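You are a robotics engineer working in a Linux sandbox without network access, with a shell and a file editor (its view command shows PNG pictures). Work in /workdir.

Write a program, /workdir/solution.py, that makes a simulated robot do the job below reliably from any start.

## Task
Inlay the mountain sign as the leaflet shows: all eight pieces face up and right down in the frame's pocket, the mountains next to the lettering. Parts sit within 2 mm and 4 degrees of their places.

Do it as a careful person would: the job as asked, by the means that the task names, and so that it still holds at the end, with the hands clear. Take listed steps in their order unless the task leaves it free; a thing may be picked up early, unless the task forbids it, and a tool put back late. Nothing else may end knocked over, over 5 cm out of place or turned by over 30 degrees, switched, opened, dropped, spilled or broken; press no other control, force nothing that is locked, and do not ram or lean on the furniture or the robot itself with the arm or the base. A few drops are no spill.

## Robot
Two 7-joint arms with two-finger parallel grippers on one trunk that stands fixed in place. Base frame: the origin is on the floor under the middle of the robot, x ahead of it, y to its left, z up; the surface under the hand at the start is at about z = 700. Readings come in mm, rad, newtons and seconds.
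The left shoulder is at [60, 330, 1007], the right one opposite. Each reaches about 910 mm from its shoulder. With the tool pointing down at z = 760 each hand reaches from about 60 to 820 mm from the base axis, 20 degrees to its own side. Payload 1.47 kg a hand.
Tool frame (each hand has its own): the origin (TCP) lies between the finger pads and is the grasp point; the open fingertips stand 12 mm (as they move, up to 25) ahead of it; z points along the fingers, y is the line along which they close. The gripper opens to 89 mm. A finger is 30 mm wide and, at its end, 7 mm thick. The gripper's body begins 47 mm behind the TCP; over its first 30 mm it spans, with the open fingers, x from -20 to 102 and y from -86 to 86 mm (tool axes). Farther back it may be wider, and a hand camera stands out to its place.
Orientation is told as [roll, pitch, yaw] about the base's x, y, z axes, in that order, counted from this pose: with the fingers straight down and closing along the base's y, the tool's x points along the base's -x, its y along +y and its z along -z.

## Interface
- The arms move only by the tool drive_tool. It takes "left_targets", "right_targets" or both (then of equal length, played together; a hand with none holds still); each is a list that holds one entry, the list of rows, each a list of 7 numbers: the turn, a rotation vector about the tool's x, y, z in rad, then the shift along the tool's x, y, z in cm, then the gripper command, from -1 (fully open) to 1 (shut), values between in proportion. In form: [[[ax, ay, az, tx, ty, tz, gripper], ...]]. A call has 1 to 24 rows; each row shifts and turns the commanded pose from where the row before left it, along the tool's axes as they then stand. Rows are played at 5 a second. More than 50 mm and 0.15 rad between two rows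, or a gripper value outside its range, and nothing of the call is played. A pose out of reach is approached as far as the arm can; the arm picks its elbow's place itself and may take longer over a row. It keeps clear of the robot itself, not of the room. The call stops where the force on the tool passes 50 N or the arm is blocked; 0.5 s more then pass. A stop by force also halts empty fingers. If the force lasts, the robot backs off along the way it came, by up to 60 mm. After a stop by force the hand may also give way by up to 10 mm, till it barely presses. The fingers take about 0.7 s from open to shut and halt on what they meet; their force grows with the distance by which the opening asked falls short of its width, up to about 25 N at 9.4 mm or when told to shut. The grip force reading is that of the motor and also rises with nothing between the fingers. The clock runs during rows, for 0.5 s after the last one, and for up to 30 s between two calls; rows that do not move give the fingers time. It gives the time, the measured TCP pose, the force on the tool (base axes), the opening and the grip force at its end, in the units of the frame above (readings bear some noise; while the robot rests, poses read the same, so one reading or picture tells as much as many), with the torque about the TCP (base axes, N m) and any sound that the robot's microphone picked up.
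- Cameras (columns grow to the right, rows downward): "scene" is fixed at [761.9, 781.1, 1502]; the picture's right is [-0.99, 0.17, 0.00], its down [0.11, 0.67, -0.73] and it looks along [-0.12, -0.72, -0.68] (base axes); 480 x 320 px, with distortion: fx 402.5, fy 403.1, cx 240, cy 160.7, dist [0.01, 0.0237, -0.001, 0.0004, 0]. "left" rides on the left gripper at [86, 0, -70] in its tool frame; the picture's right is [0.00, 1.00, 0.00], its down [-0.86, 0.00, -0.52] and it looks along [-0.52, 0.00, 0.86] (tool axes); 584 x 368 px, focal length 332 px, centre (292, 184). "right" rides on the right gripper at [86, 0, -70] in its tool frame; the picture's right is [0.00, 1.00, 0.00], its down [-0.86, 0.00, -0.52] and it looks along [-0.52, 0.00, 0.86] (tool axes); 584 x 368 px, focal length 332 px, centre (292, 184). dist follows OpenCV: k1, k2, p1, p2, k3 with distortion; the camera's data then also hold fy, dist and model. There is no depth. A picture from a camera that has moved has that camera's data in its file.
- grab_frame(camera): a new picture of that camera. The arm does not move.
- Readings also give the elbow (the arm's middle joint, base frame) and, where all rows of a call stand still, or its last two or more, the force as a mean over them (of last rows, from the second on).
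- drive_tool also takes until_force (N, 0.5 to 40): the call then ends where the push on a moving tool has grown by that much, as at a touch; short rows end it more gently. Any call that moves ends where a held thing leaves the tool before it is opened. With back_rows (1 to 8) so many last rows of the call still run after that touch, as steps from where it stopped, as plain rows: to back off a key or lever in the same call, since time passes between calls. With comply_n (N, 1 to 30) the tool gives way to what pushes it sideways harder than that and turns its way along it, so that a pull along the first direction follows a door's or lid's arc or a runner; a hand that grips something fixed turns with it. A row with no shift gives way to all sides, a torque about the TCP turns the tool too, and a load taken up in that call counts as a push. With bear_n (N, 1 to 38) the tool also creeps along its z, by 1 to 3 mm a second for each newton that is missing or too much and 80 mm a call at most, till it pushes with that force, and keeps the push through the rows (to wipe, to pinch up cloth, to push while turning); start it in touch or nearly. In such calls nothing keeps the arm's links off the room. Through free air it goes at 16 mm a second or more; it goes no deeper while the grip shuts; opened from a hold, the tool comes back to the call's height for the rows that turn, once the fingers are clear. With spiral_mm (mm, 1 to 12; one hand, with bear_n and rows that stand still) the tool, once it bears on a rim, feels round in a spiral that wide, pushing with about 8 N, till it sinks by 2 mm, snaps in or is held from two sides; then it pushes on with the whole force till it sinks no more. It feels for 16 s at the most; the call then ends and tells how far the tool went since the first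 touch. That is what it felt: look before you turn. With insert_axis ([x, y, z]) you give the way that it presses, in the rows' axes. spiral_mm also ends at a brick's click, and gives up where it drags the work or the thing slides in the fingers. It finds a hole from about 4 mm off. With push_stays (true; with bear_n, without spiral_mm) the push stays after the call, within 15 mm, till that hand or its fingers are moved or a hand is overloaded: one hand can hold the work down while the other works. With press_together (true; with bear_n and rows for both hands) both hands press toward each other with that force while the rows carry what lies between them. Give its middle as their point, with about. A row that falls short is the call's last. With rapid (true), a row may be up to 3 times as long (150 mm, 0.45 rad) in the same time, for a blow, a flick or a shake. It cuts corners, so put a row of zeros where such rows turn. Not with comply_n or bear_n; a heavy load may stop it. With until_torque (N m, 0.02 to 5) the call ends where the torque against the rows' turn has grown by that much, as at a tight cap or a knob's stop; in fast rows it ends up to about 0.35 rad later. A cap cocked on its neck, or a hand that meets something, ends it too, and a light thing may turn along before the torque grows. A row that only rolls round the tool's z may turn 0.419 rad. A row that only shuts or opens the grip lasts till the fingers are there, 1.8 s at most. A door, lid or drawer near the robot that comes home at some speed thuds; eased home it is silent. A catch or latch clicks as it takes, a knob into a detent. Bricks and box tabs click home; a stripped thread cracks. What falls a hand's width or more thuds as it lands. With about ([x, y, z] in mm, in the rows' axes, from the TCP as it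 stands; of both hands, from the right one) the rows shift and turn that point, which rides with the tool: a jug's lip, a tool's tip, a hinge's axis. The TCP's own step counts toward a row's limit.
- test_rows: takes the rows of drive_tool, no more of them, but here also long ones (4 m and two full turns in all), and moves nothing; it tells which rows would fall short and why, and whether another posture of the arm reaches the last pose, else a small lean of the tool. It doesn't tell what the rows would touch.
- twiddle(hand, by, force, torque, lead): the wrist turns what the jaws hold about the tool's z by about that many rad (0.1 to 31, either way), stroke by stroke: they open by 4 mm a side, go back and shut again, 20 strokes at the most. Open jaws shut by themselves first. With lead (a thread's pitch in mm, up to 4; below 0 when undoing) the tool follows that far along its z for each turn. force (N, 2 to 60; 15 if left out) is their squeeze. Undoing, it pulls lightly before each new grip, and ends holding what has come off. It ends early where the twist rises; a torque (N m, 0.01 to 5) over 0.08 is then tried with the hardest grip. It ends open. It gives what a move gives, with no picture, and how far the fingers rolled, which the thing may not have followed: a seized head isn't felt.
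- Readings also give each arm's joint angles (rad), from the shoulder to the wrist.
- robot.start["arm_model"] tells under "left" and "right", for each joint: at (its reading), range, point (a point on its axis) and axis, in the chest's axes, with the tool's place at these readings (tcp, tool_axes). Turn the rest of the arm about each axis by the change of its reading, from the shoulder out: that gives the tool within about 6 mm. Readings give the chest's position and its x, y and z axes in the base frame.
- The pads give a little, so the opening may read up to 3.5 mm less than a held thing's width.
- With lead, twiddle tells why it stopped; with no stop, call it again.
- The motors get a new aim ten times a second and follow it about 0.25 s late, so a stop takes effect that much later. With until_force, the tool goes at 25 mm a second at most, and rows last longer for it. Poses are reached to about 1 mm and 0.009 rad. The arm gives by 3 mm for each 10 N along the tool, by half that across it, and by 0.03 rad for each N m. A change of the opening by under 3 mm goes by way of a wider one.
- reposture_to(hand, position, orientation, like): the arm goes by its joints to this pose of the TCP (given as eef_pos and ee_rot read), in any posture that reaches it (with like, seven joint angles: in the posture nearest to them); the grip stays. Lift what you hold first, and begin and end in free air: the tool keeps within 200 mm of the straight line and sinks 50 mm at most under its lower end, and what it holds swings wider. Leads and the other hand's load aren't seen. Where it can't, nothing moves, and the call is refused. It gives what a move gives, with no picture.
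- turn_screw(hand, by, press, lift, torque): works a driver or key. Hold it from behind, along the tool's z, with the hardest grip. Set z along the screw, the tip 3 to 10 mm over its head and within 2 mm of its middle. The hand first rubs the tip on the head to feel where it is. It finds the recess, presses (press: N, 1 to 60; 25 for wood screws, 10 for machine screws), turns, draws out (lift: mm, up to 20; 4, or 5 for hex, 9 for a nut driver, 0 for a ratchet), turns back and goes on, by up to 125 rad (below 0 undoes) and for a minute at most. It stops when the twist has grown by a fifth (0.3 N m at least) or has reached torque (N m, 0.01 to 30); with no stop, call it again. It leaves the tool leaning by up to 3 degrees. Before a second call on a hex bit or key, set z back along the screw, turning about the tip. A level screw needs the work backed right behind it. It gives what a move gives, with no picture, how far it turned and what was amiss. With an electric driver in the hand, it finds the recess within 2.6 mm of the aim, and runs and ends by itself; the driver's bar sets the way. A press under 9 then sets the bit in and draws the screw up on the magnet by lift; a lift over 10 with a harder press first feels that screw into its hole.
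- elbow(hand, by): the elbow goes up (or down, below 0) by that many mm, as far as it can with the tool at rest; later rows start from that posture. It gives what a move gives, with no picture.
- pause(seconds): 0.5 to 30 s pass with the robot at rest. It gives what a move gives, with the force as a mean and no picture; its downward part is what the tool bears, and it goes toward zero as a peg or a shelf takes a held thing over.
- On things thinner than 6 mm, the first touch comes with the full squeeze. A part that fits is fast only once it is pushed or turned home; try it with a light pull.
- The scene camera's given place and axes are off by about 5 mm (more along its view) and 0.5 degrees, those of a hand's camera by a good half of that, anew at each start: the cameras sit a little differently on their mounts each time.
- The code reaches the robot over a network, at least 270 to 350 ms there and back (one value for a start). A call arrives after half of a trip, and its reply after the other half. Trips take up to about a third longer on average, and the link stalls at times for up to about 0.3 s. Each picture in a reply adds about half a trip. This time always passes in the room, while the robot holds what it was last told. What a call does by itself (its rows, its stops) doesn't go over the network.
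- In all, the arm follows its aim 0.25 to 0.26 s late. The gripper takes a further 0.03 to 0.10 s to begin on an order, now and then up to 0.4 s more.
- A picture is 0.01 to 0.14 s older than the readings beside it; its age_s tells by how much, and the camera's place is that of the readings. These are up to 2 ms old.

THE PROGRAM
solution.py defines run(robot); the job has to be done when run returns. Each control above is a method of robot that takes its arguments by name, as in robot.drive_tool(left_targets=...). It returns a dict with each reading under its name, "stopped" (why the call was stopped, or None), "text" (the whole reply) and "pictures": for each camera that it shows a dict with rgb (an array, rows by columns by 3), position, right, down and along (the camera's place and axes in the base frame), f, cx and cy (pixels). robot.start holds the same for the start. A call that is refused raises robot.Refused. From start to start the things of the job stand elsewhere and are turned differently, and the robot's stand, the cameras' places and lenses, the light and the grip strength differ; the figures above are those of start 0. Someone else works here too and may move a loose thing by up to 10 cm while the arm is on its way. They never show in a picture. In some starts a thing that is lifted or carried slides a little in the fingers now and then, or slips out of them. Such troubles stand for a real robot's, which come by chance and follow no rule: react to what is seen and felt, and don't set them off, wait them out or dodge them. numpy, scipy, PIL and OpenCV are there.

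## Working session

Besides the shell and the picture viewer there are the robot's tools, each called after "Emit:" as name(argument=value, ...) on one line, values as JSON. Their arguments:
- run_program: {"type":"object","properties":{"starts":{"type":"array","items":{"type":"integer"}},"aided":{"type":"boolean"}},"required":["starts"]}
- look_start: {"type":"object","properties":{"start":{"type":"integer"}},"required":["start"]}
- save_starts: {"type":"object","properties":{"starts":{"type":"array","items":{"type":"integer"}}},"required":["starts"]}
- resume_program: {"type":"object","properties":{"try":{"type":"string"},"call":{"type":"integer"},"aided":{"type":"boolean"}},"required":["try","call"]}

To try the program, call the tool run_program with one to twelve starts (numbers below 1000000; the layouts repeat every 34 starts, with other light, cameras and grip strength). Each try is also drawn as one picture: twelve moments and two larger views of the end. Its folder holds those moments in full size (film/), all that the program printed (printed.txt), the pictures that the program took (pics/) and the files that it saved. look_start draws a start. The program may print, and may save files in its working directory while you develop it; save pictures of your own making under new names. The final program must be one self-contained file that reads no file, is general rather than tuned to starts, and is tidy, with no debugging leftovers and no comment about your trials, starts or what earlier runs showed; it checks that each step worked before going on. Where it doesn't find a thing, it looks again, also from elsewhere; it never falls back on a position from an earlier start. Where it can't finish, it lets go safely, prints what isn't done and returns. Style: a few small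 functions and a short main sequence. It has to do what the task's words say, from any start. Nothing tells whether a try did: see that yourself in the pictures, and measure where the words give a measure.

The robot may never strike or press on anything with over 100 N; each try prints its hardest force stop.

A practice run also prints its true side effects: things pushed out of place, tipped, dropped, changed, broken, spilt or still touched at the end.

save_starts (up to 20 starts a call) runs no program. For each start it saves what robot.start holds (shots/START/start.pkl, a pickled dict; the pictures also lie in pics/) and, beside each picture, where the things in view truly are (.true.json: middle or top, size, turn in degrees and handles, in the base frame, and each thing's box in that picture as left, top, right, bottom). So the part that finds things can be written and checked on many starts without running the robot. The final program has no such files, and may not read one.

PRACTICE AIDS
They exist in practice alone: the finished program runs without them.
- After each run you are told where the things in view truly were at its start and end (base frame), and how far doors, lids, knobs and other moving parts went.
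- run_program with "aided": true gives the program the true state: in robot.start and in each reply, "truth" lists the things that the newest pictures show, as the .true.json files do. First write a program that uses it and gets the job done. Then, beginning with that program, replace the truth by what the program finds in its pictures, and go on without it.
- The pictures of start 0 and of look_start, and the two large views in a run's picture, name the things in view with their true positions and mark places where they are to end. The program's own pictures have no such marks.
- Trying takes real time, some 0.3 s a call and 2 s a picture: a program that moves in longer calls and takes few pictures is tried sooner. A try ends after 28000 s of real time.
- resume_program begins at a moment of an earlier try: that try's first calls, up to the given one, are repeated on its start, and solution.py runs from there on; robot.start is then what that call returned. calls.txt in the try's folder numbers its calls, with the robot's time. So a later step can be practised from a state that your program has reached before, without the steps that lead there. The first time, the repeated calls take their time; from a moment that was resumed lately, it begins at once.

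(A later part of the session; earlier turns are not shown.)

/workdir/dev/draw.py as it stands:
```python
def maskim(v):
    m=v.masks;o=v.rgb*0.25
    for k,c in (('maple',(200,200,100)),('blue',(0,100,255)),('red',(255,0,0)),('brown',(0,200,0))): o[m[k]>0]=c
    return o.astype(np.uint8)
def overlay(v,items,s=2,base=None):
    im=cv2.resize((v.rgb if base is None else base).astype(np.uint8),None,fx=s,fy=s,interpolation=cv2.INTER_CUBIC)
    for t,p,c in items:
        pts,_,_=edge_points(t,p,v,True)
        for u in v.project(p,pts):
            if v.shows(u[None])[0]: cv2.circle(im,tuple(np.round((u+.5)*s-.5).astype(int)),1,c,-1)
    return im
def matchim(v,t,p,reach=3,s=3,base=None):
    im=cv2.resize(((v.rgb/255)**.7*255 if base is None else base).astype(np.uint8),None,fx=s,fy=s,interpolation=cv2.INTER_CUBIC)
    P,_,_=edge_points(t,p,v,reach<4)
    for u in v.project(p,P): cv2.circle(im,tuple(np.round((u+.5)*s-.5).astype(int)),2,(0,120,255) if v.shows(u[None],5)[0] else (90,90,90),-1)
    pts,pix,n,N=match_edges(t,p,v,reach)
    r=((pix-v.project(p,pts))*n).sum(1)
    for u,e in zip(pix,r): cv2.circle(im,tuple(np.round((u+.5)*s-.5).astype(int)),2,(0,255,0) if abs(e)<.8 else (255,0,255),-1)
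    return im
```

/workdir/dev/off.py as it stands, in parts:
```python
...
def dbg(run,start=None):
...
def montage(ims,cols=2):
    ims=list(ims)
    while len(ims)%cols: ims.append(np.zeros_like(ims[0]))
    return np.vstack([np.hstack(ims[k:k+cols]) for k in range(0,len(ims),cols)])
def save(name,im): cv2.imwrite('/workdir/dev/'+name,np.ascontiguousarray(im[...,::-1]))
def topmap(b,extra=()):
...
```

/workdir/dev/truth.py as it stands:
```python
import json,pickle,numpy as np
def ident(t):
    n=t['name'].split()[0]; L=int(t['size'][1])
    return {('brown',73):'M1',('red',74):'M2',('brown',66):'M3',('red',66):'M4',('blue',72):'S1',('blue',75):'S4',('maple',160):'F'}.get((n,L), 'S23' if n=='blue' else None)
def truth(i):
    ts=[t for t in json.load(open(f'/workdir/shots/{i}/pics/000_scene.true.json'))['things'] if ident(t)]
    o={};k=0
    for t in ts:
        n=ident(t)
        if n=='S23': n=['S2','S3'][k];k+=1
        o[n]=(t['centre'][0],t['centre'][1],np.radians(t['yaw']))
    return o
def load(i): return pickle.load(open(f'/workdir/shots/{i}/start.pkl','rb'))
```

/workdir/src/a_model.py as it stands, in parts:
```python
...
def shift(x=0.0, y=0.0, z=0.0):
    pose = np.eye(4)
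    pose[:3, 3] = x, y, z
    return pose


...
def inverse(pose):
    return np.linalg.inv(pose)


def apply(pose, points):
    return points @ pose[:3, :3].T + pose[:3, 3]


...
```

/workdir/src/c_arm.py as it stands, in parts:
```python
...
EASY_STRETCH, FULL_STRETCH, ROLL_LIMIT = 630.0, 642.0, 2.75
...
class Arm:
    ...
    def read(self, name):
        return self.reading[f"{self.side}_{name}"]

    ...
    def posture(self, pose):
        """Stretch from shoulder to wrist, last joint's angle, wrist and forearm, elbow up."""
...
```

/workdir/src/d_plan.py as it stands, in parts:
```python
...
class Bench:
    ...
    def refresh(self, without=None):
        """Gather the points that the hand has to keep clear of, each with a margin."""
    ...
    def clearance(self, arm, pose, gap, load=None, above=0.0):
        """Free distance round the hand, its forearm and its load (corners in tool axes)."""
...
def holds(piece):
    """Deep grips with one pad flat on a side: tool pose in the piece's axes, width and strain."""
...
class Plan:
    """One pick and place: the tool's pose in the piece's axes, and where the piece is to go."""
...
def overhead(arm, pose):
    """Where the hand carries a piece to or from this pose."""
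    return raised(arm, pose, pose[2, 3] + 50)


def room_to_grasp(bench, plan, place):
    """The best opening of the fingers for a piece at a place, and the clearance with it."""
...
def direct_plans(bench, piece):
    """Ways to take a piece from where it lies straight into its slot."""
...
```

```bash
cd /workdir && cat runs/009_start0/printed.txt | grep -v miss | cut -c1-220 | head -150; ls runs
```

```text
[0 0s] frame [0.93 0.82 0.38 0.00 0.00 0.00]
[1 4s]   at left <299.7 346.1 1040.4 az 30.1 z -0.00,0.00> stretch 325 roll 2.68/2.31
[3 7s]   at right <410.9 -85.7 1041.5 az 15.0 z 0.46,0.13> stretch 334 roll -2.58/-2.18
[24 33s]   at right <361.6 -19.6 1054.2 az 14.7 z 0.09,0.02> stretch 442 roll -2.56/-2.35
[29 38s] frame [0.95 0.91 0.00 0.00 0.00 0.00]
[31 49s]   at right <594.5 -108.9 860.9 az -119.6 z 0.10,0.17> stretch 475 roll -0.83/-1.19
[34 54s]   at right <550.0 -76.9 847.9 az -45.2 z 0.11,-0.10> stretch 471 roll -1.70/-2.05
[40 64s] touched -0.89 [0.60 0.50 0.70] stopped in row 15 (right hand): the force on the tool changed by as mu
[41 67s] calibrated right 0.90 <-0.9 -0.1 -0.5 yaw -0.0 tilt 0.0,0.1> <588.3 -118.7 699.5 yaw -120.7 tilt 0.0,-0.0>
[41 67s] found blue sky piece 3 0.94 <657.4 34.7 699.5 yaw -126.0 tilt -0.0,0.0>
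[41 67s] found blue sky piece 4 0.93 <492.0 11.6 699.5 yaw -143.3 tilt -0.0,-0.0>
[41 67s] found brown mountain piece 3 0.93 <420.9 -25.7 699.5 yaw -149.3 tilt -0.0,0.0>
[41 67s] found blue sky piece 2 0.93 <652.0 175.1 699.5 yaw -112.3 tilt -0.0,0.0>
[41 67s] found brown mountain piece 1 0.87 <491.7 -258.8 699.5 yaw 119.5 tilt -0.0,0.0>
[41 67s] found blue sky piece 1 0.86 <378.2 -93.6 699.5 yaw -104.9 tilt 0.0,-0.0>
[41 67s] found red mountain piece 2 0.86 <581.2 119.9 699.5 yaw -135.6 tilt -0.0,-0.0>
[41 67s] found red mountain piece 4 0.82 <778.3 -65.0 699.5 yaw -136.3 tilt -0.0,0.0>
[41 67s] PLAN brown mountain piece 1 right 0.95 68.67 <0.1 -8.9 36.8 az -133.6 z -0.12,-0.13> <462.2 -222.8 699.5 yaw -149.3 tilt 0.0,0.0>
[43 81s]   at right <488.2 -250.8 795.1 az -14.1 z 0.17,-0.04> stretch 323 roll -2.55/-2.86
[44 81s]   track brown mountain piece 1 [0.73 0.73] <0.1 -0.7 0.0 yaw 0.2 tilt -0.0,-0.0>
[48 89s] gripped 50.80 50.67 <-0.4 0.3 0.1 yaw 0.1 tilt -0.1,0.1>
[49 92s]   at right <499.9 -253.7 786.5 az -14.1 z 0.17,-0.05> stretch 333 roll -2.52/-2.88
[50 92s]   track brown mountain piece 1 [0.72 0.84] <-0.7 -0.4 -0.7 yaw 0.9 tilt -0.7,-1.7>
[52 104s]   at right <456.2 -214.8 786.1 az 76.3 z 0.05,0.14> stretch 320 roll 1.82/1.65
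[55 111s] laid <-0.5 0.5 0.2 yaw 0.2 tilt 0.1,-0.1>
[57 115s] PLAN brown mountain piece 1 right 0.00 57.70 <-2.6 -9.9 44.1 az 90.0 z 0.00,0.00> None
[60 126s]   at right <459.7 -213.3 805.0 az -59.4 z -0.00,-0.01> stretch 344 roll -1.81/-2.11
[61 126s]   track brown mountain piece 1 [0.98] <0.8 -0.6 0.0 yaw -1.4 tilt -0.0,0.0>
[65 134s] gripped 39.60 39.70 <0.0 0.1 -0.1 yaw -0.0 tilt 0.2,-0.2>
[66 136s]   at right <458.4 -212.9 792.9 az -60.8 z 0.00,0.01> stretch 340 roll -1.81/-2.15
[67 136s]   track brown mountain piece 1 [0.78 0.90] <0.0 0.4 -0.1 yaw 0.4 tilt -1.3,1.4>
[68 140s]   at right <599.0 -56.5 806.1 az -31.2 z -0.03,-0.01> stretch 538 roll -2.13/-2.46
[69 140s]   track brown mountain piece 1 [0.49 0.91] <0.2 -0.7 -1.9 yaw 0.2 tilt 0.2,-2.8>
[69 140s]   track frame [0.90] <-0.1 -0.1 0.0 yaw -0.1 tilt 0.0,0.0>
[73 146s]   track brown mountain piece 1 [0.89] <0.0 -0.1 0.0 yaw 0.0 tilt 0.0,-0.1>
[73 146s]   track frame [0.84] <0.2 0.3 -0.0 yaw -0.0 tilt -0.0,0.0>
[74 148s] aimed <1.7 1.5 1.9 yaw 0.0 tilt -0.1,0.2> [-0.50 -0.30 -0.10] False
[75 151s] entered <1.2 1.5 -3.0 yaw 0.0 tilt -0.1,0.2> [0.10 0.60 -0.10] False
[76 153s] rested <-0.8 -0.4 -1.7 yaw 0.0 tilt 0.0,-0.2> [0.00 0.10 0.30] False
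[80 161s] touched -0.20 [-0.70 -0.10 0.30] stopped in row 13 (right hand): the force on the tool changed by as mu
[81 164s] PLAN red mountain piece 2 right 0.60 78.26 <-1.0 -5.7 33.5 az 145.0 z 0.00,0.00> <558.2 89.2 699.5 yaw -149.4 tilt 0.0,0.0>
[83 170s]   at right <578.1 124.8 792.8 az 9.3 z -0.00,-0.00> stretch 615 roll -2.58/-2.79
[84 170s]   track red mountain piece 2 [0.97] <-0.2 -0.1 0.0 yaw -0.5 tilt -0.0,0.0>
[87 177s] gripped 60.40 60.26 <-0.3 0.1 0.0 yaw -0.0 tilt 0.1,-0.2>
[88 180s]   at right <578.1 125.5 782.9 az 8.9 z 0.00,0.00> stretch 613 roll -2.58/-2.79
[89 180s]   track red mountain piece 2 [0.87] <-0.7 0.5 -0.1 yaw 0.0 tilt -0.0,0.4>
[93 190s] laid <-0.8 0.2 0.2 yaw 0.2 tilt -0.1,0.3>
[95 194s]   at right <556.2 93.7 791.2 az -4.7 z -0.01,0.02> stretch 576 roll -2.37/-2.64
[95 194s] PLAN red mountain piece 2 right 0.00 57.70 <1.5 0.0 44.1 az 90.0 z 0.00,0.00> None
[97 198s]   at right <557.1 89.2 804.1 az -59.4 z 0.00,-0.01> stretch 576 roll -1.40/-1.74
[98 198s]   track red mountain piece 2 [1.00] <-0.2 0.1 0.0 yaw 0.1 tilt -0.0,-0.0>
[101 205s] gripped 39.50 39.70 <-0.5 -0.2 0.7 yaw -0.2 tilt 0.0,0.0>
[102 208s]   at right <557.6 88.3 792.8 az -59.1 z 0.00,0.00> stretch 575 roll -1.41/-1.75
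[103 208s]   track red mountain piece 2 [0.67 0.87] <-0.3 -0.6 0.6 yaw 1.5 tilt -1.3,1.0>
[104 212s]   at right <590.3 -99.2 805.6 az -32.0 z -0.02,-0.01> stretch 511 roll -2.17/-2.51
[105 212s]   track red mountain piece 2 [0.84] <-0.1 -0.0 0.0 yaw -0.0 tilt -0.0,-0.1>
[105 212s]   track frame [0.98] <-0.3 -0.1 0.1 yaw 0.1 tilt 0.0,0.0>
[110 219s]   track red mountain piece 2 [0.85] <-0.0 0.2 -0.1 yaw -0.0 tilt -0.0,-0.3>
[110 219s]   track frame [0.95] <-0.1 -0.2 0.0 yaw -0.0 tilt -0.0,0.0>
[119 230s] aimed <0.6 0.5 0.8 yaw 0.4 tilt -0.2,-0.3> [-0.20 -0.60 -0.60] False
[120 232s] entered <-0.8 2.2 -1.7 yaw -0.2 tilt 0.2,-0.0> [-1.20 -0.80 1.90] False
[121 234s] rested <-0.7 0.4 -1.8 yaw -0.2 tilt 0.0,0.2> [1.70 -1.70 2.40] False
[125 242s] touched -0.31 [0.40 0.60 0.50] stopped in row 13 (right hand): the force on the tool changed by as mu
[126 245s] PLAN brown mountain piece 3 right 0.00 57.70 <-1.2 0.0 44.1 az 90.0 z 0.00,0.00> None
[128 248s]   at right <421.8 -25.3 801.7 az -59.1 z 0.00,-0.00> stretch 399 roll -1.41/-1.79
[129 248s]   track brown mountain piece 3 [1.00] <0.1 -0.0 0.0 yaw -0.1 tilt -0.0,0.0>
[132 256s] gripped 39.60 39.70 <0.1 0.3 -0.1 yaw -0.1 tilt 0.1,0.0>
[133 258s]   at right <421.8 -25.1 793.2 az -59.2 z -0.01,0.00> stretch 400 roll -1.42/-1.80
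[134 258s]   track brown mountain piece 3 [0.89] <0.1 -0.3 -0.0 yaw 0.0 tilt 0.0,0.2>
[135 262s]   at right <566.3 -130.2 807.3 az -30.6 z 0.01,0.00> stretch 469 roll -2.23/-2.59
[136 262s]   track brown mountain piece 3 [0.89] <0.2 0.1 -0.1 yaw 0.0 tilt 0.0,0.1>
[136 262s]   track frame [0.99] <0.1 -0.1 -0.0 yaw -0.0 tilt -0.0,0.0>
[140 268s]   track brown mountain piece 3 [0.84] <-0.1 0.2 -0.1 yaw -0.0 tilt 0.0,0.1>
[140 268s]   track frame [0.83] <0.1 0.1 0.0 yaw -0.0 tilt -0.0,0.0>
[141 270s] aimed <-0.4 1.5 1.9 yaw 0.1 tilt 0.0,0.0> [0.30 0.80 -0.50] False
[142 272s] entered <-0.6 1.4 -2.9 yaw 0.1 tilt 0.0,0.0> [-0.50 -0.30 0.10] False
[143 274s] rested <-0.7 -0.0 -2.0 yaw 0.1 tilt 0.1,0.1> [1.00 -0.20 -0.80] False
[147 283s] touched -0.33 [-0.20 -0.10 1.00] stopped in row 12 (right hand): the force on the tool changed by as mu
Looking again: no clear way.
[150 293s]   at right <745.2 -100.5 893.2 az -135.2 z 0.40,0.40> stretch 542 roll -0.95/-1.25
[153 299s]   at right <699.8 -41.9 878.5 az -15.0 z 0.14,-0.04> stretch 607 roll -2.38/-2.66
[157 302s] found blue sky piece 3 0.93 <657.5 34.3 699.7 yaw -125.9 tilt -0.0,-0.0>
[157 302s] found red mountain piece 4 0.92 <777.6 -65.3 699.7 yaw -137.4 tilt -0.0,0.0>
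Looking again: no clear way.
[159 313s]   at right <745.0 -101.9 891.8 az -135.2 z 0.40,0.40> stretch 541 roll -0.95/-1.26
[162 318s]   at right <698.8 -41.7 880.7 az -15.0 z 0.14,-0.04> stretch 608 roll -2.38/-2.66
[166 321s] found blue sky piece 3 0.92 <657.5 34.1 699.7 yaw -126.0 tilt -0.0,-0.0>
[166 321s] found red mountain piece 4 0.90 <777.7 -65.5 699.7 yaw -137.3 tilt -0.0,0.0>
Looking again: no clear way.
[168 332s]   at right <745.1 -102.4 892.9 az -135.1 z 0.40,0.39> stretch 542 roll -0.94/-1.25
[171 338s]   at right <698.5 -42.5 880.0 az -15.0 z 0.14,-0.04> stretch 607 roll -2.38/-2.66
[175 340s] found blue sky piece 3 0.91 <657.5 34.3 699.7 yaw -126.1 tilt -0.0,-0.0>
[175 340s] found red mountain piece 4 0.89 <777.6 -65.3 699.7 yaw -137.1 tilt -0.0,0.0>
Looking again: no clear way.
[177 351s]   at right <744.6 -101.2 892.6 az -135.1 z 0.40,0.40> stretch 542 roll -0.95/-1.25
[180 356s]   at right <699.1 -42.9 879.0 az -15.1 z 0.15,-0.04> stretch 606 roll -2.38/-2.66
[184 359s] found blue sky piece 3 0.87 <658.1 33.9 699.7 yaw -126.2 tilt -0.0,-0.0>
[184 359s] found red mountain piece 4 0.87 <778.0 -65.4 699.7 yaw -137.1 tilt 0.0,0.0>
Looking again: no clear way.
[186 371s]   at right <299.6 -345.6 1039.2 az -30.0 z 0.00,0.00> stretch 324 roll -2.69/-2.15
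Not done: the red mountain piece 4 is not inlaid.
Not done: the blue sky piece 1 is not inlaid.
Not done: the blue sky piece 2 is not inlaid.
Not done: the blue sky piece 3 is not inlaid.
Not done: the blue sky piece 4 is not inlaid.
002_start1
004_start21
005_start21
006_start0
007_start17
008_start0
009_start0
009_start17
009_start21
```

```bash
cd /workdir && cat > dev/t5.py <<'E'
exec(open('/workdir/dev/off.py').read())
for run in ('009_start0','009_start17'):
    b,V,d=dbg(run)
    save(f'top_{run}.png',topmap(b))
    print(len(b.others))
E
python3 dev/t5.py
```

```text
10687
10346
```

View /workdir/start0/pics/000_scene.png

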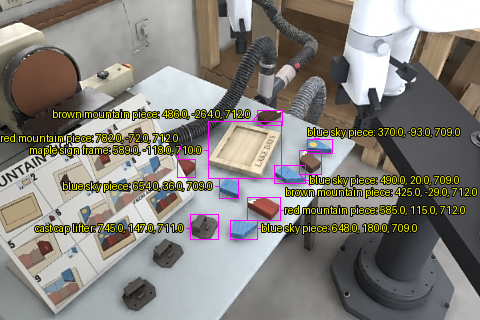

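View /workdir/dev/top_009_start0.png

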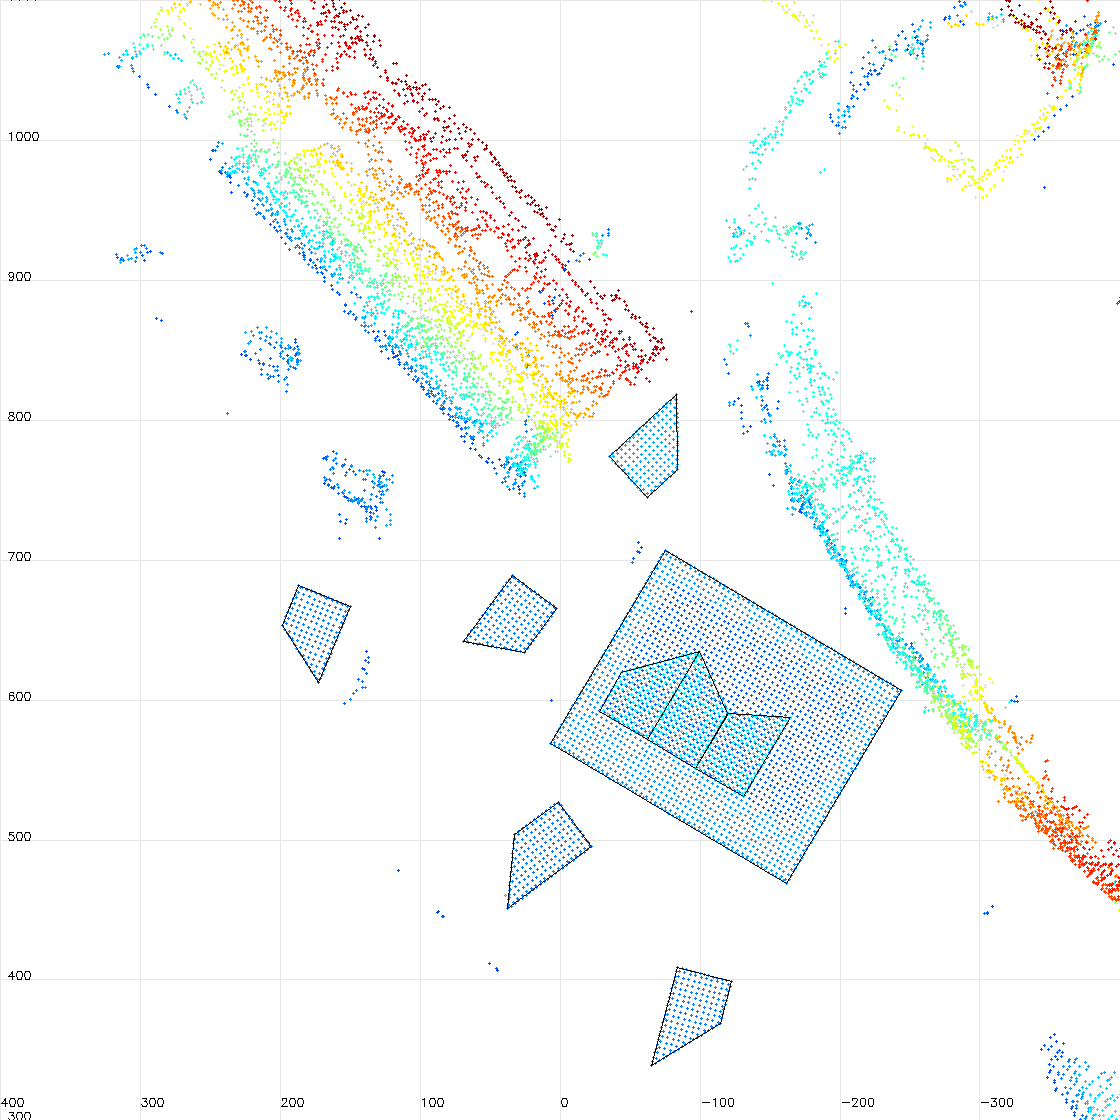

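View /workdir/dev/top_009_start17.png

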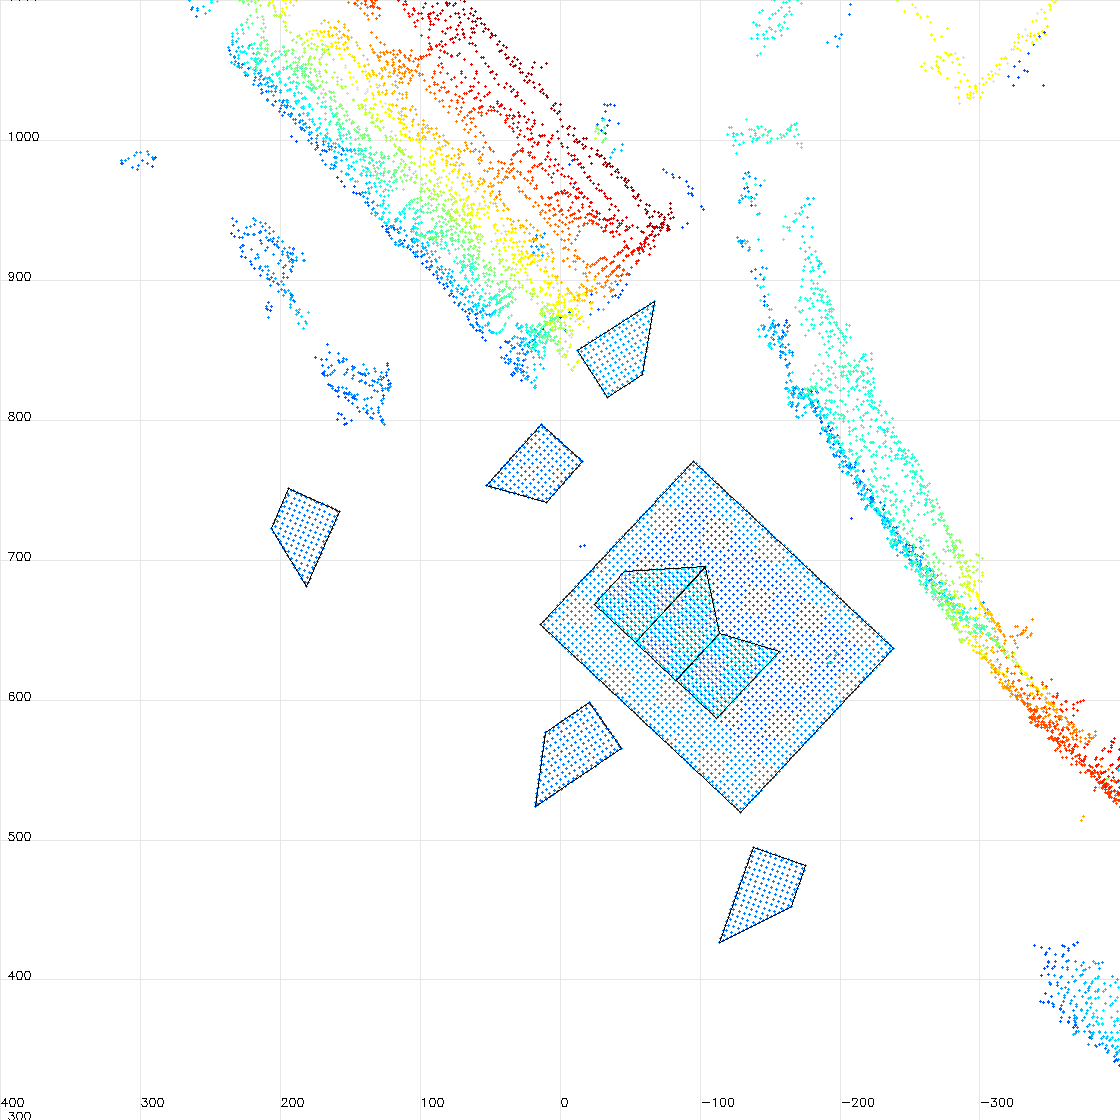

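```bash
cd /workdir && cat > dev/t5.py <<'E'
exec(open('/workdir/dev/off.py').read())
b,V,d=dbg('009_start0')
print([v.n for v in V])
ims=[v.rgb.astype(np.uint8) for v in V if 148<v.n<158]+[V[0].rgb.astype(np.uint8)]
b2,V2,d=dbg('009_start17')
print([v.n for v in V2])
ims+=[v.rgb.astype(np.uint8) for v in V2[-3:]]+[V2[0].rgb.astype(np.uint8)]
save('m.png',montage(ims))
E
python3 dev/t5.py; grep -v miss runs/009_start17/printed.txt | cut -c1-200 | sed -n 1,140p
```

```text
[4, 6, 8, 11, 13, 15, 18, 20, 22, 25, 27, 29, 32, 35, 38, 44, 50, 61, 67, 69, 73, 84, 89, 98, 103, 105, 110, 129, 134, 136, 140, 151, 154, 157, 160, 163, 166, 169, 172, 175, 178, 181, 184]
[5, 7, 9, 12, 14, 16, 19, 21, 23, 26, 28, 30, 33, 36, 39, 45, 55, 57, 60, 72, 81, 84, 87, 92, 95, 98, 104, 109, 120, 126, 128, 131, 142, 145, 152, 155, 172, 178, 180, 183, 196, 199, 202, 205, 208, 211, 214, 217, 220]
[0 0s] frame [0.93 0.49 0.00 0.00 0.00 0.00]
[2 6s]   at left <300.4 346.2 1039.8 az 29.9 z -0.00,-0.00> stretch 325 roll 2.69/2.67
[4 9s]   at right <458.7 -66.9 1043.3 az 15.1 z 0.47,0.13> stretch 371 roll -2.61/-2.21
[25 34s]   at right <408.2 -7.3 1055.8 az 15.0 z 0.10,0.02> stretch 475 roll -2.62/-2.48
[30 40s] frame [0.94 0.91 0.00 0.00 0.00 0.00]
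[32 52s]   at right <650.3 -98.6 862.0 az -119.9 z 0.10,0.17> stretch 528 roll -0.82/-1.24
[35 56s]   at right <605.3 -66.1 850.7 az -44.9 z 0.10,-0.10> stretch 526 roll -1.76/-2.20
[40 63s]   at right <598.6 -69.4 766.2 az 2.1 z -0.00,0.00> stretch 523 roll -2.73/-3.06
[41 67s] touched -1.79 [-1.10 -0.70 0.60] stopped in row 15 (right hand): the force on the tool changed by as mu
[42 69s] calibrated right 0.90 <-2.3 1.3 4.2 yaw -0.2 tilt 0.3,0.0> <645.7 -112.4 699.3 yaw -133.1 tilt 0.0,-0.0>
[42 69s] found blue sky piece 4 0.94 <562.9 -8.2 699.3 yaw -146.0 tilt 0.0,-0.0>
[42 69s] found blue sky piece 2 0.91 <721.3 182.3 699.3 yaw -114.8 tilt -0.0,-0.0>
[42 69s] found blue sky piece 3 0.89 <766.2 16.4 699.3 yaw -131.7 tilt -0.0,0.0>
[42 69s] found red mountain piece 2 0.89 <627.6 97.5 699.3 yaw -145.1 tilt -0.0,-0.0>
[42 69s] found brown mountain piece 1 0.85 <549.4 -246.6 699.3 yaw -108.0 tilt 0.0,-0.0>
[42 69s] found brown mountain piece 3 0.81 <471.0 -28.1 699.3 yaw -120.2 tilt -0.0,0.0>
[42 69s] found blue sky piece 1 0.76 <463.5 -145.1 699.3 yaw -109.8 tilt -0.0,0.0>
[42 69s] found red mountain piece 4 0.76 <849.3 -42.8 699.3 yaw -146.1 tilt 0.0,0.0>
[42 69s] PLAN brown mountain piece 1 right 0.00 57.70 <-2.6 -9.9 44.1 az 90.0 z 0.00,0.00> None
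[44 84s]   at right <540.9 -240.8 804.7 az -17.9 z 0.00,-0.00> stretch 414 roll -2.64/-2.85
[45 84s]   track brown mountain piece 1 [0.95] <-0.5 0.5 0.0 yaw -0.3 tilt -0.0,0.0>
[53 97s] gripped 39.50 39.70 <0.0 -0.1 0.3 yaw 0.1 tilt -0.0,0.1>
[54 99s]   at right <541.8 -241.6 793.5 az -18.1 z 0.00,-0.00> stretch 415 roll -2.64/-2.83
[55 99s]   track brown mountain piece 1 [0.91] <0.9 -0.7 -0.0 yaw -0.0 tilt -0.0,0.8>
[56 104s]   at right <669.2 -53.0 806.8 az -42.9 z -0.01,0.01> stretch 596 roll -1.98/-2.15
[57 104s]   track brown mountain piece 1 [0.91] <0.1 -0.0 0.2 yaw 0.0 tilt -0.0,0.3>
[57 104s]   track frame [0.98] <0.1 0.4 0.0 yaw -0.0 tilt 0.0,0.0>
[60 109s]   track brown mountain piece 1 [0.91] <-0.0 -0.2 0.2 yaw 0.0 tilt -0.0,-0.0>
[60 109s]   track frame [0.94] <-0.2 0.2 0.0 yaw 0.0 tilt 0.0,0.0>
[62 112s] aimed <1.3 1.8 1.3 yaw 0.1 tilt 0.0,0.1> [-0.30 -0.30 0.70] False
[63 114s] entered <1.6 0.7 -2.5 yaw 0.1 tilt 0.1,-0.6> [-0.50 -0.30 -0.80] False
[64 116s] rested <-0.2 -0.1 -2.3 yaw 0.1 tilt 0.0,0.1> [-0.30 -0.40 -1.40] False
[68 124s] touched -0.05 [-0.30 0.00 -0.20] stopped in row 12 (right hand): the force on the tool changed by as mu
[69 126s] PLAN red mountain piece 2 right 0.00 57.70 <1.5 0.0 44.1 az 90.0 z 0.00,0.00> None
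[71 129s]   at right <626.3 96.2 801.9 az -55.1 z 0.00,0.00> stretch 634 roll -1.54/-1.67
[72 129s]   track red mountain piece 2 [0.96] <0.5 0.6 0.0 yaw -0.3 tilt 0.0,0.0>
[76 138s] gripped 0.30 39.70 <-0.4 0.1 0.5 yaw -0.2 tilt 0.2,-0.1>
[80 145s]   at right <627.8 84.0 902.6 az -105.2 z 0.10,0.37> stretch 569 roll -0.96/-1.13
[83 150s]   at right <556.6 142.9 881.2 az -30.0 z 0.13,-0.07> stretch 610 roll -1.76/-1.92
[86 154s]   at right <635.0 108.6 930.2 az -105.0 z 0.08,0.28> stretch 610 roll -0.80/-0.97
[87 154s] found red mountain piece 2 0.95 <658.4 152.5 699.4 yaw -146.1 tilt -0.0,-0.0>
[87 154s] found blue sky piece 3 0.95 <766.1 15.6 699.4 yaw -132.2 tilt -0.0,0.0>
[87 154s] found blue sky piece 4 0.92 <563.8 -9.6 699.4 yaw -145.7 tilt 0.0,0.0>
[87 154s] found red mountain piece 4 0.87 <848.9 -43.5 699.4 yaw -146.3 tilt -0.0,0.0>
[87 154s] found brown mountain piece 3 0.86 <470.4 -28.9 699.4 yaw -121.2 tilt 0.0,-0.0>
[87 154s] found blue sky piece 2 0.84 <720.5 182.2 699.4 yaw -114.0 tilt -0.0,0.0>
[89 169s]   at right <299.9 -348.5 1040.6 az -129.8 z 0.00,-0.00> stretch 324 roll -0.95/-0.43
[91 174s]   at left <642.3 -92.3 859.4 az 105.1 z 0.10,-0.38> stretch 579 roll 0.98/0.83
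[94 179s]   at left <591.8 -129.0 849.5 az 14.9 z 0.15,0.04> stretch 612 roll 2.07/1.94
[97 184s]   at left <647.2 -112.7 883.3 az 104.8 z 0.07,-0.29> stretch 615 roll 0.83/0.72
[100 190s] touched 2.28 [-0.50 -0.50 0.10] stopped in row 12 (left hand): the force on the tool changed by as muc
[101 193s] calibrated left 0.96 <-0.6 1.0 -7.0 yaw -0.0 tilt 0.4,-0.0> <645.7 -110.9 699.4 yaw -133.3 tilt 0.0,-0.0>
[101 193s] PLAN red mountain piece 2 left 0.90 78.26 <-1.0 -5.7 33.5 az -35.0 z 0.00,0.00> <607.5 101.4 699.4 yaw -133.0 tilt 0.0,0.0>
[103 197s]   at left <656.2 158.0 791.8 az 178.9 z 0.00,-0.00> stretch 545 roll -0.26/-0.20
[104 197s]   track red mountain piece 2 [0.95] <0.0 -1.2 -0.0 yaw -0.3 tilt 0.0,-0.0>
[107 205s] gripped 60.50 60.26 <-0.4 -0.0 0.0 yaw 0.2 tilt -0.0,-0.1>
[108 207s]   at left <655.3 159.1 783.1 az 178.4 z -0.00,0.00> stretch 545 roll -0.25/-0.20
[109 207s]   track red mountain piece 2 [0.66 0.73] <-0.6 1.8 -1.2 yaw -0.0 tilt 0.0,0.0>
[113 217s] laid <-0.3 -0.1 -0.5 yaw -0.1 tilt 0.1,-0.2>
[116 224s]   at left <602.1 107.3 1030.4 az -168.3 z -0.00,-0.00> stretch 577 roll -0.59/-0.56
[117 228s]   at left <300.5 347.6 1039.5 az -150.2 z -0.00,-0.00> stretch 325 roll -0.45/-0.68
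[117 228s] PLAN red mountain piece 2 right 0.40 57.70 <1.5 0.0 44.1 az -90.0 z 0.00,0.00> None
[119 233s]   at right <606.3 100.1 803.1 az 136.9 z 0.00,0.00> stretch 620 roll 1.42/1.29
[120 233s]   track red mountain piece 2 [0.88] <0.6 -1.8 0.0 yaw 0.4 tilt -0.0,-0.0>
[124 241s] gripped 39.50 39.70 <-0.2 0.1 0.4 yaw -0.1 tilt -0.0,-0.0>
[125 244s]   at right <604.2 100.6 793.2 az 137.4 z 0.00,0.00> stretch 619 roll 1.41/1.28
[126 244s]   track red mountain piece 2 [0.73 0.84] <-1.2 1.8 -0.4 yaw 0.1 tilt -1.4,-0.3>
[127 248s]   at right <648.3 -89.5 807.4 az 136.5 z -0.01,-0.03> stretch 567 roll 1.17/0.98
[128 248s]   track red mountain piece 2 [0.84] <-0.1 0.0 -0.0 yaw -0.0 tilt 0.0,-0.0>
[128 248s]   track frame [1.00] <1.2 1.1 0.0 yaw 0.2 tilt 0.0,-0.0>
[131 252s]   track red mountain piece 2 [0.88] <0.3 0.1 1.3 yaw 0.0 tilt -0.0,-0.6>
[131 252s]   track frame [1.00] <0.1 -0.3 -0.1 yaw -0.0 tilt -0.0,-0.0>
[139 262s] aimed <-0.2 1.7 0.9 yaw 0.1 tilt 0.4,0.2> [-0.30 -0.40 -0.70] False
[140 264s] entered <-0.6 1.5 -1.4 yaw 0.2 tilt -0.2,0.1> [-0.60 0.90 1.50] False
[142 266s]   track red mountain piece 2 [0.78 0.76] <-0.2 0.1 -0.6 yaw 0.0 tilt 0.0,0.2>
[142 266s]   track frame [1.00] <-0.1 -0.1 0.1 yaw 0.0 tilt 0.0,-0.0>
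[145 271s]   track red mountain piece 2 [0.86] <0.2 0.1 1.0 yaw 0.0 tilt -0.0,-0.4>
[145 271s]   track frame [1.00] <-0.2 0.1 0.0 yaw -0.0 tilt -0.0,-0.0>
[149 276s] aimed <-0.6 1.6 1.2 yaw -0.2 tilt 0.3,0.1> [-0.30 0.10 -0.70] False
[150 279s] entered <-0.9 1.9 -1.0 yaw -0.2 tilt 0.1,-0.1> [-0.30 0.20 0.50] True
[152 281s]   track red mountain piece 2 [0.76 0.78] <-0.2 0.1 -0.6 yaw 0.0 tilt 0.0,0.3>
[152 281s]   track frame [1.00] <0.3 0.0 0.0 yaw 0.0 tilt -0.0,-0.0>
[155 285s]   track red mountain piece 2 [0.86] <-0.2 -0.3 -0.9 yaw -0.0 tilt 0.0,0.2>
[155 285s]   track frame [1.00] <-0.3 0.0 0.1 yaw -0.0 tilt 0.0,-0.0>
[162 294s] aimed <-0.5 1.4 0.9 yaw -0.1 tilt 0.1,0.2> [-0.20 0.00 -1.60] False
[163 296s] entered <-0.3 1.8 -2.8 yaw -0.1 tilt -0.1,-0.5> [-0.20 -0.10 -0.60] False
[164 298s] rested <0.4 0.8 -1.9 yaw -0.0 tilt -0.0,0.4> [1.10 -2.10 -0.80] False
[168 305s] touched -0.23 [-0.20 -0.10 0.30] stopped in row 12 (right hand): the force on the tool changed by as mu
[169 308s] PLAN brown mountain piece 3 right 0.00 57.70 <-1.2 0.0 44.1 az -90.0 z 0.00,0.00> None
[171 311s]   at right <470.4 -27.0 804.5 az 148.9 z -0.00,0.00> stretch 436 roll 1.17/1.04
[172 311s]   track brown mountain piece 3 [0.98] <-0.6 -0.2 0.0 yaw 0.5 tilt -0.0,0.0>
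[176 319s] gripped 39.90 39.70 <-0.3 0.4 0.3 yaw -0.1 tilt 0.2,0.2>
[177 322s]   at right <470.5 -28.1 793.8 az 149.4 z -0.00,0.00> stretch 434 roll 1.16/1.03
[178 322s]   track brown mountain piece 3 [0.82] <-0.6 1.2 -0.7 yaw -0.0 tilt 0.0,-0.0>
[179 325s]   at right <619.3 -119.0 807.1 az 137.0 z -0.00,0.00> stretch 524 roll 1.11/0.93
[180 325s]   track brown mountain piece 3 [0.82] <0.0 0.1 0.1 yaw -0.0 tilt 0.0,0.0>
[180 325s]   track frame [1.00] <0.0 -0.4 -0.1 yaw 0.0 tilt 0.0,-0.0>
[183 330s]   track brown mountain piece 3 [0.84] <-0.0 -0.2 -0.1 yaw 0.0 tilt 0.0,-0.0>
[183 330s]   track frame [1.00] <0.1 0.1 0.1 yaw -0.0 tilt 0.0,0.0>
[186 334s] aimed <-0.7 1.4 2.0 yaw -0.1 tilt -0.2,-0.2> [0.30 -0.40 0.30] False
[187 337s] entered <-0.3 1.3 -4.0 yaw 0.6 tilt 0.1,0.2> [0.10 0.40 0.00] False
[188 338s] rested <-0.4 0.2 -3.0 yaw -0.0 tilt -0.2,-0.1> [0.70 -1.30 -1.10] False
[192 347s] touched -0.15 [0.00 -0.60 0.00] stopped in row 12 (right hand): the force on the tool changed by as mu
Looking again: no way to get hold of the red mountain piece 4.
[195 353s]   at right <802.2 -46.4 897.2 az -179.9 z 0.56,0.00> stretch 606 roll 0.66/0.46
[198 359s]   at right <764.8 -122.9 861.0 az 45.2 z 0.24,0.24> stretch 593 roll 2.45/2.25
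[201 365s]   at right <780.9 -30.1 918.6 az 164.7 z 0.62,-0.17> stretch 602 roll 1.18/0.91
[202 365s] found blue sky piece 3 0.91 <765.9 15.9 699.6 yaw -131.7 tilt -0.0,-0.0>
[202 365s] found blue sky piece 2 0.90 <720.6 182.5 699.6 yaw -113.8 tilt -0.0,-0.0>
[202 365s] found red mountain piece 4 0.85 <848.5 -42.9 699.6 yaw -146.6 tilt 0.0,-0.0>
Looking again: no way to get hold of the red mountain piece 4.
[207 378s]   at right <763.7 -121.4 861.7 az 45.2 z 0.24,0.24> stretch 594 roll 2.45/2.26
[210 384s]   at right <780.4 -30.1 918.6 az 164.6 z 0.62,-0.17> stretch 602 roll 1.19/0.93
[211 384s] found blue sky piece 3 0.92 <765.9 16.0 699.6 yaw -131.6 tilt -0.0,-0.0>
[211 384s] found blue sky piece 2 0.88 <720.6 182.5 699.6 yaw -114.4 tilt -0.0,-0.0>
[211 384s] found red mountain piece 4 0.84 <848.3 -42.9 699.6 yaw -146.6 tilt 0.0,-0.0>
Looking again: no way to get hold of the red mountain piece 4.
[216 396s]   at right <763.5 -122.0 861.1 az 45.4 z 0.24,0.24> stretch 592 roll 2.45/2.27
[219 402s]   at right <781.8 -29.6 920.3 az 164.7 z 0.62,-0.17> stretch 604 roll 1.18/0.93
[220 402s] found blue sky piece 3 0.88 <766.0 16.0 699.6 yaw -131.5 tilt -0.0,-0.0>
[220 402s] found blue sky piece 2 0.88 <720.8 182.9 699.6 yaw -114.0 tilt -0.0,0.0>
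[220 402s] found red mountain piece 4 0.82 <848.5 -42.8 699.6 yaw -147.6 tilt 0.0,-0.0>
Looking again: no way to get hold of the red mountain piece 4.
[222 412s]   at right <300.1 -347.0 1039.5 az 119.9 z -0.00,-0.00> stretch 325 roll 0.98/1.46
Not done: the red mountain piece 4 is not inlaid.
Not done: the blue sky piece 1 is not inlaid.
Not done: the blue sky piece 2 is not inlaid.
Not done: the blue sky piece 3 is not inlaid.
Not done: the blue sky piece 4 is not inlaid.
```

View /workdir/dev/m.png

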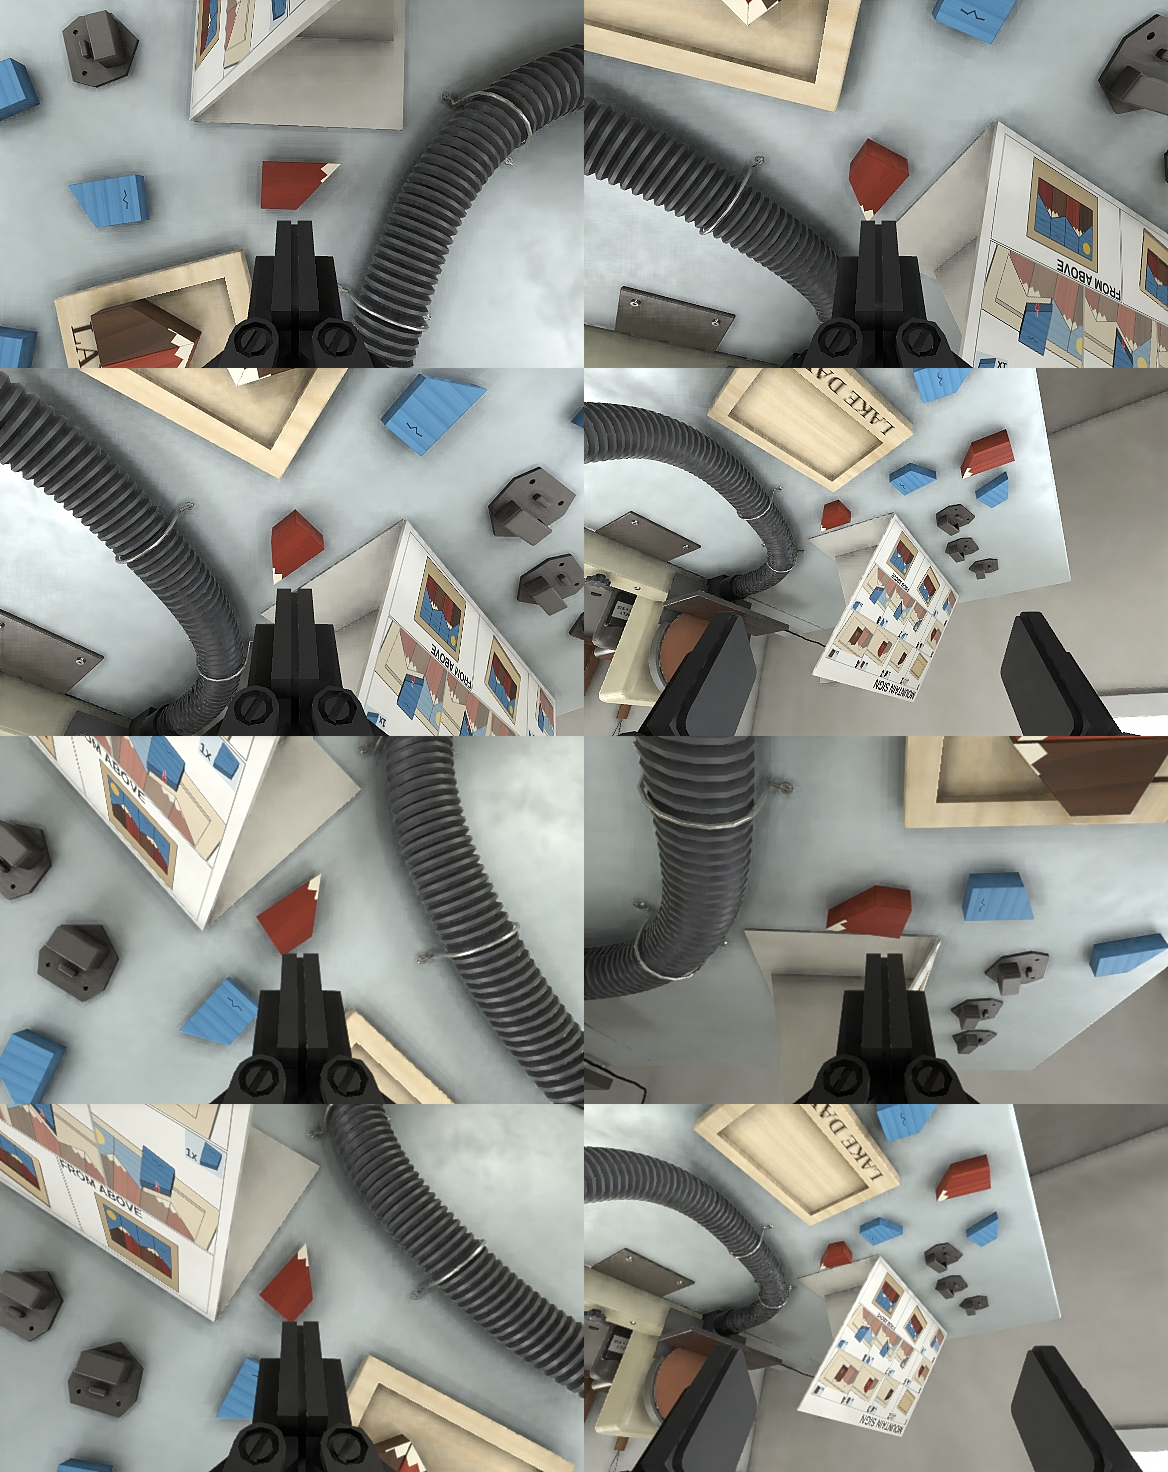

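```bash
cd /workdir && cat > dev/t5.py <<'E'
exec(open('/workdir/dev/off.py').read())
for run in ('009_start0','009_start17'):
    b,V,d=dbg(run)
    for p in b.pieces[:3]: p.inlaid=True
    piece=b.pieces[3]; b.active=b.arms[1]
    b.refresh(without=piece)
    t=time.time()
    print(run,'direct',len(direct_plans(b,piece)),time.time()-t)
    res=[]
    for arm,(grasp,width,strain) in itertools.product(b.arms,list(holds(piece))):
        plan=Plan(arm,grasp,width,strain,FULL_STRETCH)
        free,gap=room_to_grasp(b,plan,piece.pose)
        if free>-8:
            pose=piece.pose@grasp
            res.append((free,arm.side,width,strain,gap,np.degrees(np.arctan2(-pose[1,0],-pose[0,0])),pose[:3,2],arm.posture(pose)[:2],[b.clearance(arm,pose@shift(z=-k),gap) for k in (0,30,60)],b.clearance(arm,overhead(arm,pose),width,apply(inverse(grasp),piece.corners))))
    print(time.time()-t)
    for r in sorted(res,key=lambda r:-r[0])[:25]: print(*[np.round(x,2) if not isinstance(x,str) else x for x in r])
E
python3 dev/t5.py
```

```text
009_start0 direct 0 0.06359243392944336
1.7077186107635498
4.81 left 48.7 2.62 66.7 -170.54 [ 0.7   0.12 -0.71] [630.95  -1.44] [ 4.81 18.86 30.31] 5.45
4.81 right 48.7 2.62 66.7 -170.54 [ 0.7   0.12 -0.71] [553.15   0.58] [ 4.81 18.86 30.31] 5.45
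2.85 left 48.7 2.45 66.7 -170.54 [ 0.63  0.11 -0.77] [636.35  -1.29] [ 2.85  9.2  26.07] 2.93
1.55 left 48.7 2.17 60.7 -179.13 [ 0.71  0.01 -0.71] [619.42  -1.31] [ 1.55 17.39 25.91] 5.72
1.55 right 48.7 2.17 60.7 -179.13 [ 0.71  0.01 -0.71] [562.37   1.14] [ 1.55 17.39 25.91] 5.72
1.46 right 48.7 2.1 60.7 9.46 [ 0.49  0.08 -0.87] [581.61  -2.66] [ 1.46 10.87 16.98] 5.38
-1.68 left 48.7 2.0 66.7 -179.13 [ 0.64  0.01 -0.77] [625.54  -1.16] [-1.68 10.25 20.12] 1.2
-1.68 right 48.7 2.0 66.7 -179.13 [ 0.64  0.01 -0.77] [567.73   0.96] [-1.68 10.25 20.12] 1.2
-4.04 right 48.7 2.1 66.7 -170.54 [ 0.49  0.08 -0.87] [581.61   0.48] [-4.04 -4.04  9.5 ] -12.5
-4.31 left 48.7 1.82 66.7 -179.13 [ 0.57  0.01 -0.82] [633.19  -1.  ] [-4.31  5.3  14.43] -6.9
-4.31 right 48.7 1.82 66.7 -179.13 [ 0.57  0.01 -0.82] [577.51   0.9 ] [-4.31  5.3  14.43] -6.9
-4.31 left 48.7 1.82 66.7 0.87 [ 0.57  0.01 -0.82] [633.19   2.14] [-4.31  9.12 14.43] 5.72
-4.31 right 48.7 1.82 66.7 0.87 [ 0.57  0.01 -0.82] [577.51  -2.25] [-4.31  9.12 14.43] 5.72
-6.97 right 48.7 1.65 66.7 0.87 [ 0.5   0.01 -0.87] [587.42  -2.37] [-6.97  3.44  9.03] 5.32
-6.97 right 48.7 1.65 66.7 -179.13 [ 0.5   0.01 -0.87] [587.42   0.77] [-6.97  0.31  7.5 ] -7.43
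-7.32 left 48.7 2.62 66.7 172.27 [ 0.7  -0.1  -0.71] [609.02  -1.02] [-7.32 11.   18.26] 2.06
-7.32 right 48.7 2.62 66.7 172.27 [ 0.7  -0.1  -0.71] [574.65   1.49] [-7.32 11.   18.26] 2.06
-7.6 right 48.7 1.3 55.7 -179.13 [ 0.34  0.01 -0.94] [613.21   0.52] [-7.6  -7.29 -7.23] -18.0
-7.6 right 48.7 1.3 55.7 0.87 [ 0.34  0.01 -0.94] [613.21  -2.62] [-7.6  -7.29  4.06] 3.3
-7.6 right 48.7 1.47 55.7 0.87 [ 0.42  0.01 -0.91] [598.88  -2.52] [-7.6  -2.11  7.3 ] 4.73
-7.6 right 48.7 1.47 55.7 -179.13 [ 0.42  0.01 -0.91] [598.88   0.63] [-7.6  -3.31 -3.26] -13.09
-7.8 left 48.7 2.45 66.7 9.46 [ 0.63  0.11 -0.77] [636.35   1.85] [-7.8   3.1  15.62] 5.39
009_start17 direct 0 0.05448484420776367
0.27144956588745117
-3.19 right 48.7 2.45 60.7 -1.0 [ 0.64 -0.01 -0.77] [640.26  -2.29] [-3.19  4.13  9.2 ] -13.78
-4.87 right 48.7 2.62 60.7 179.0 [ 0.71 -0.01 -0.71] [633.22   0.98] [-4.87  4.57 13.71] -13.78
-5.65 right 48.7 2.17 60.7 170.4 [ 0.7  -0.12 -0.71] [641.83   1.17] [-5.65  3.19 10.68] -14.62
```

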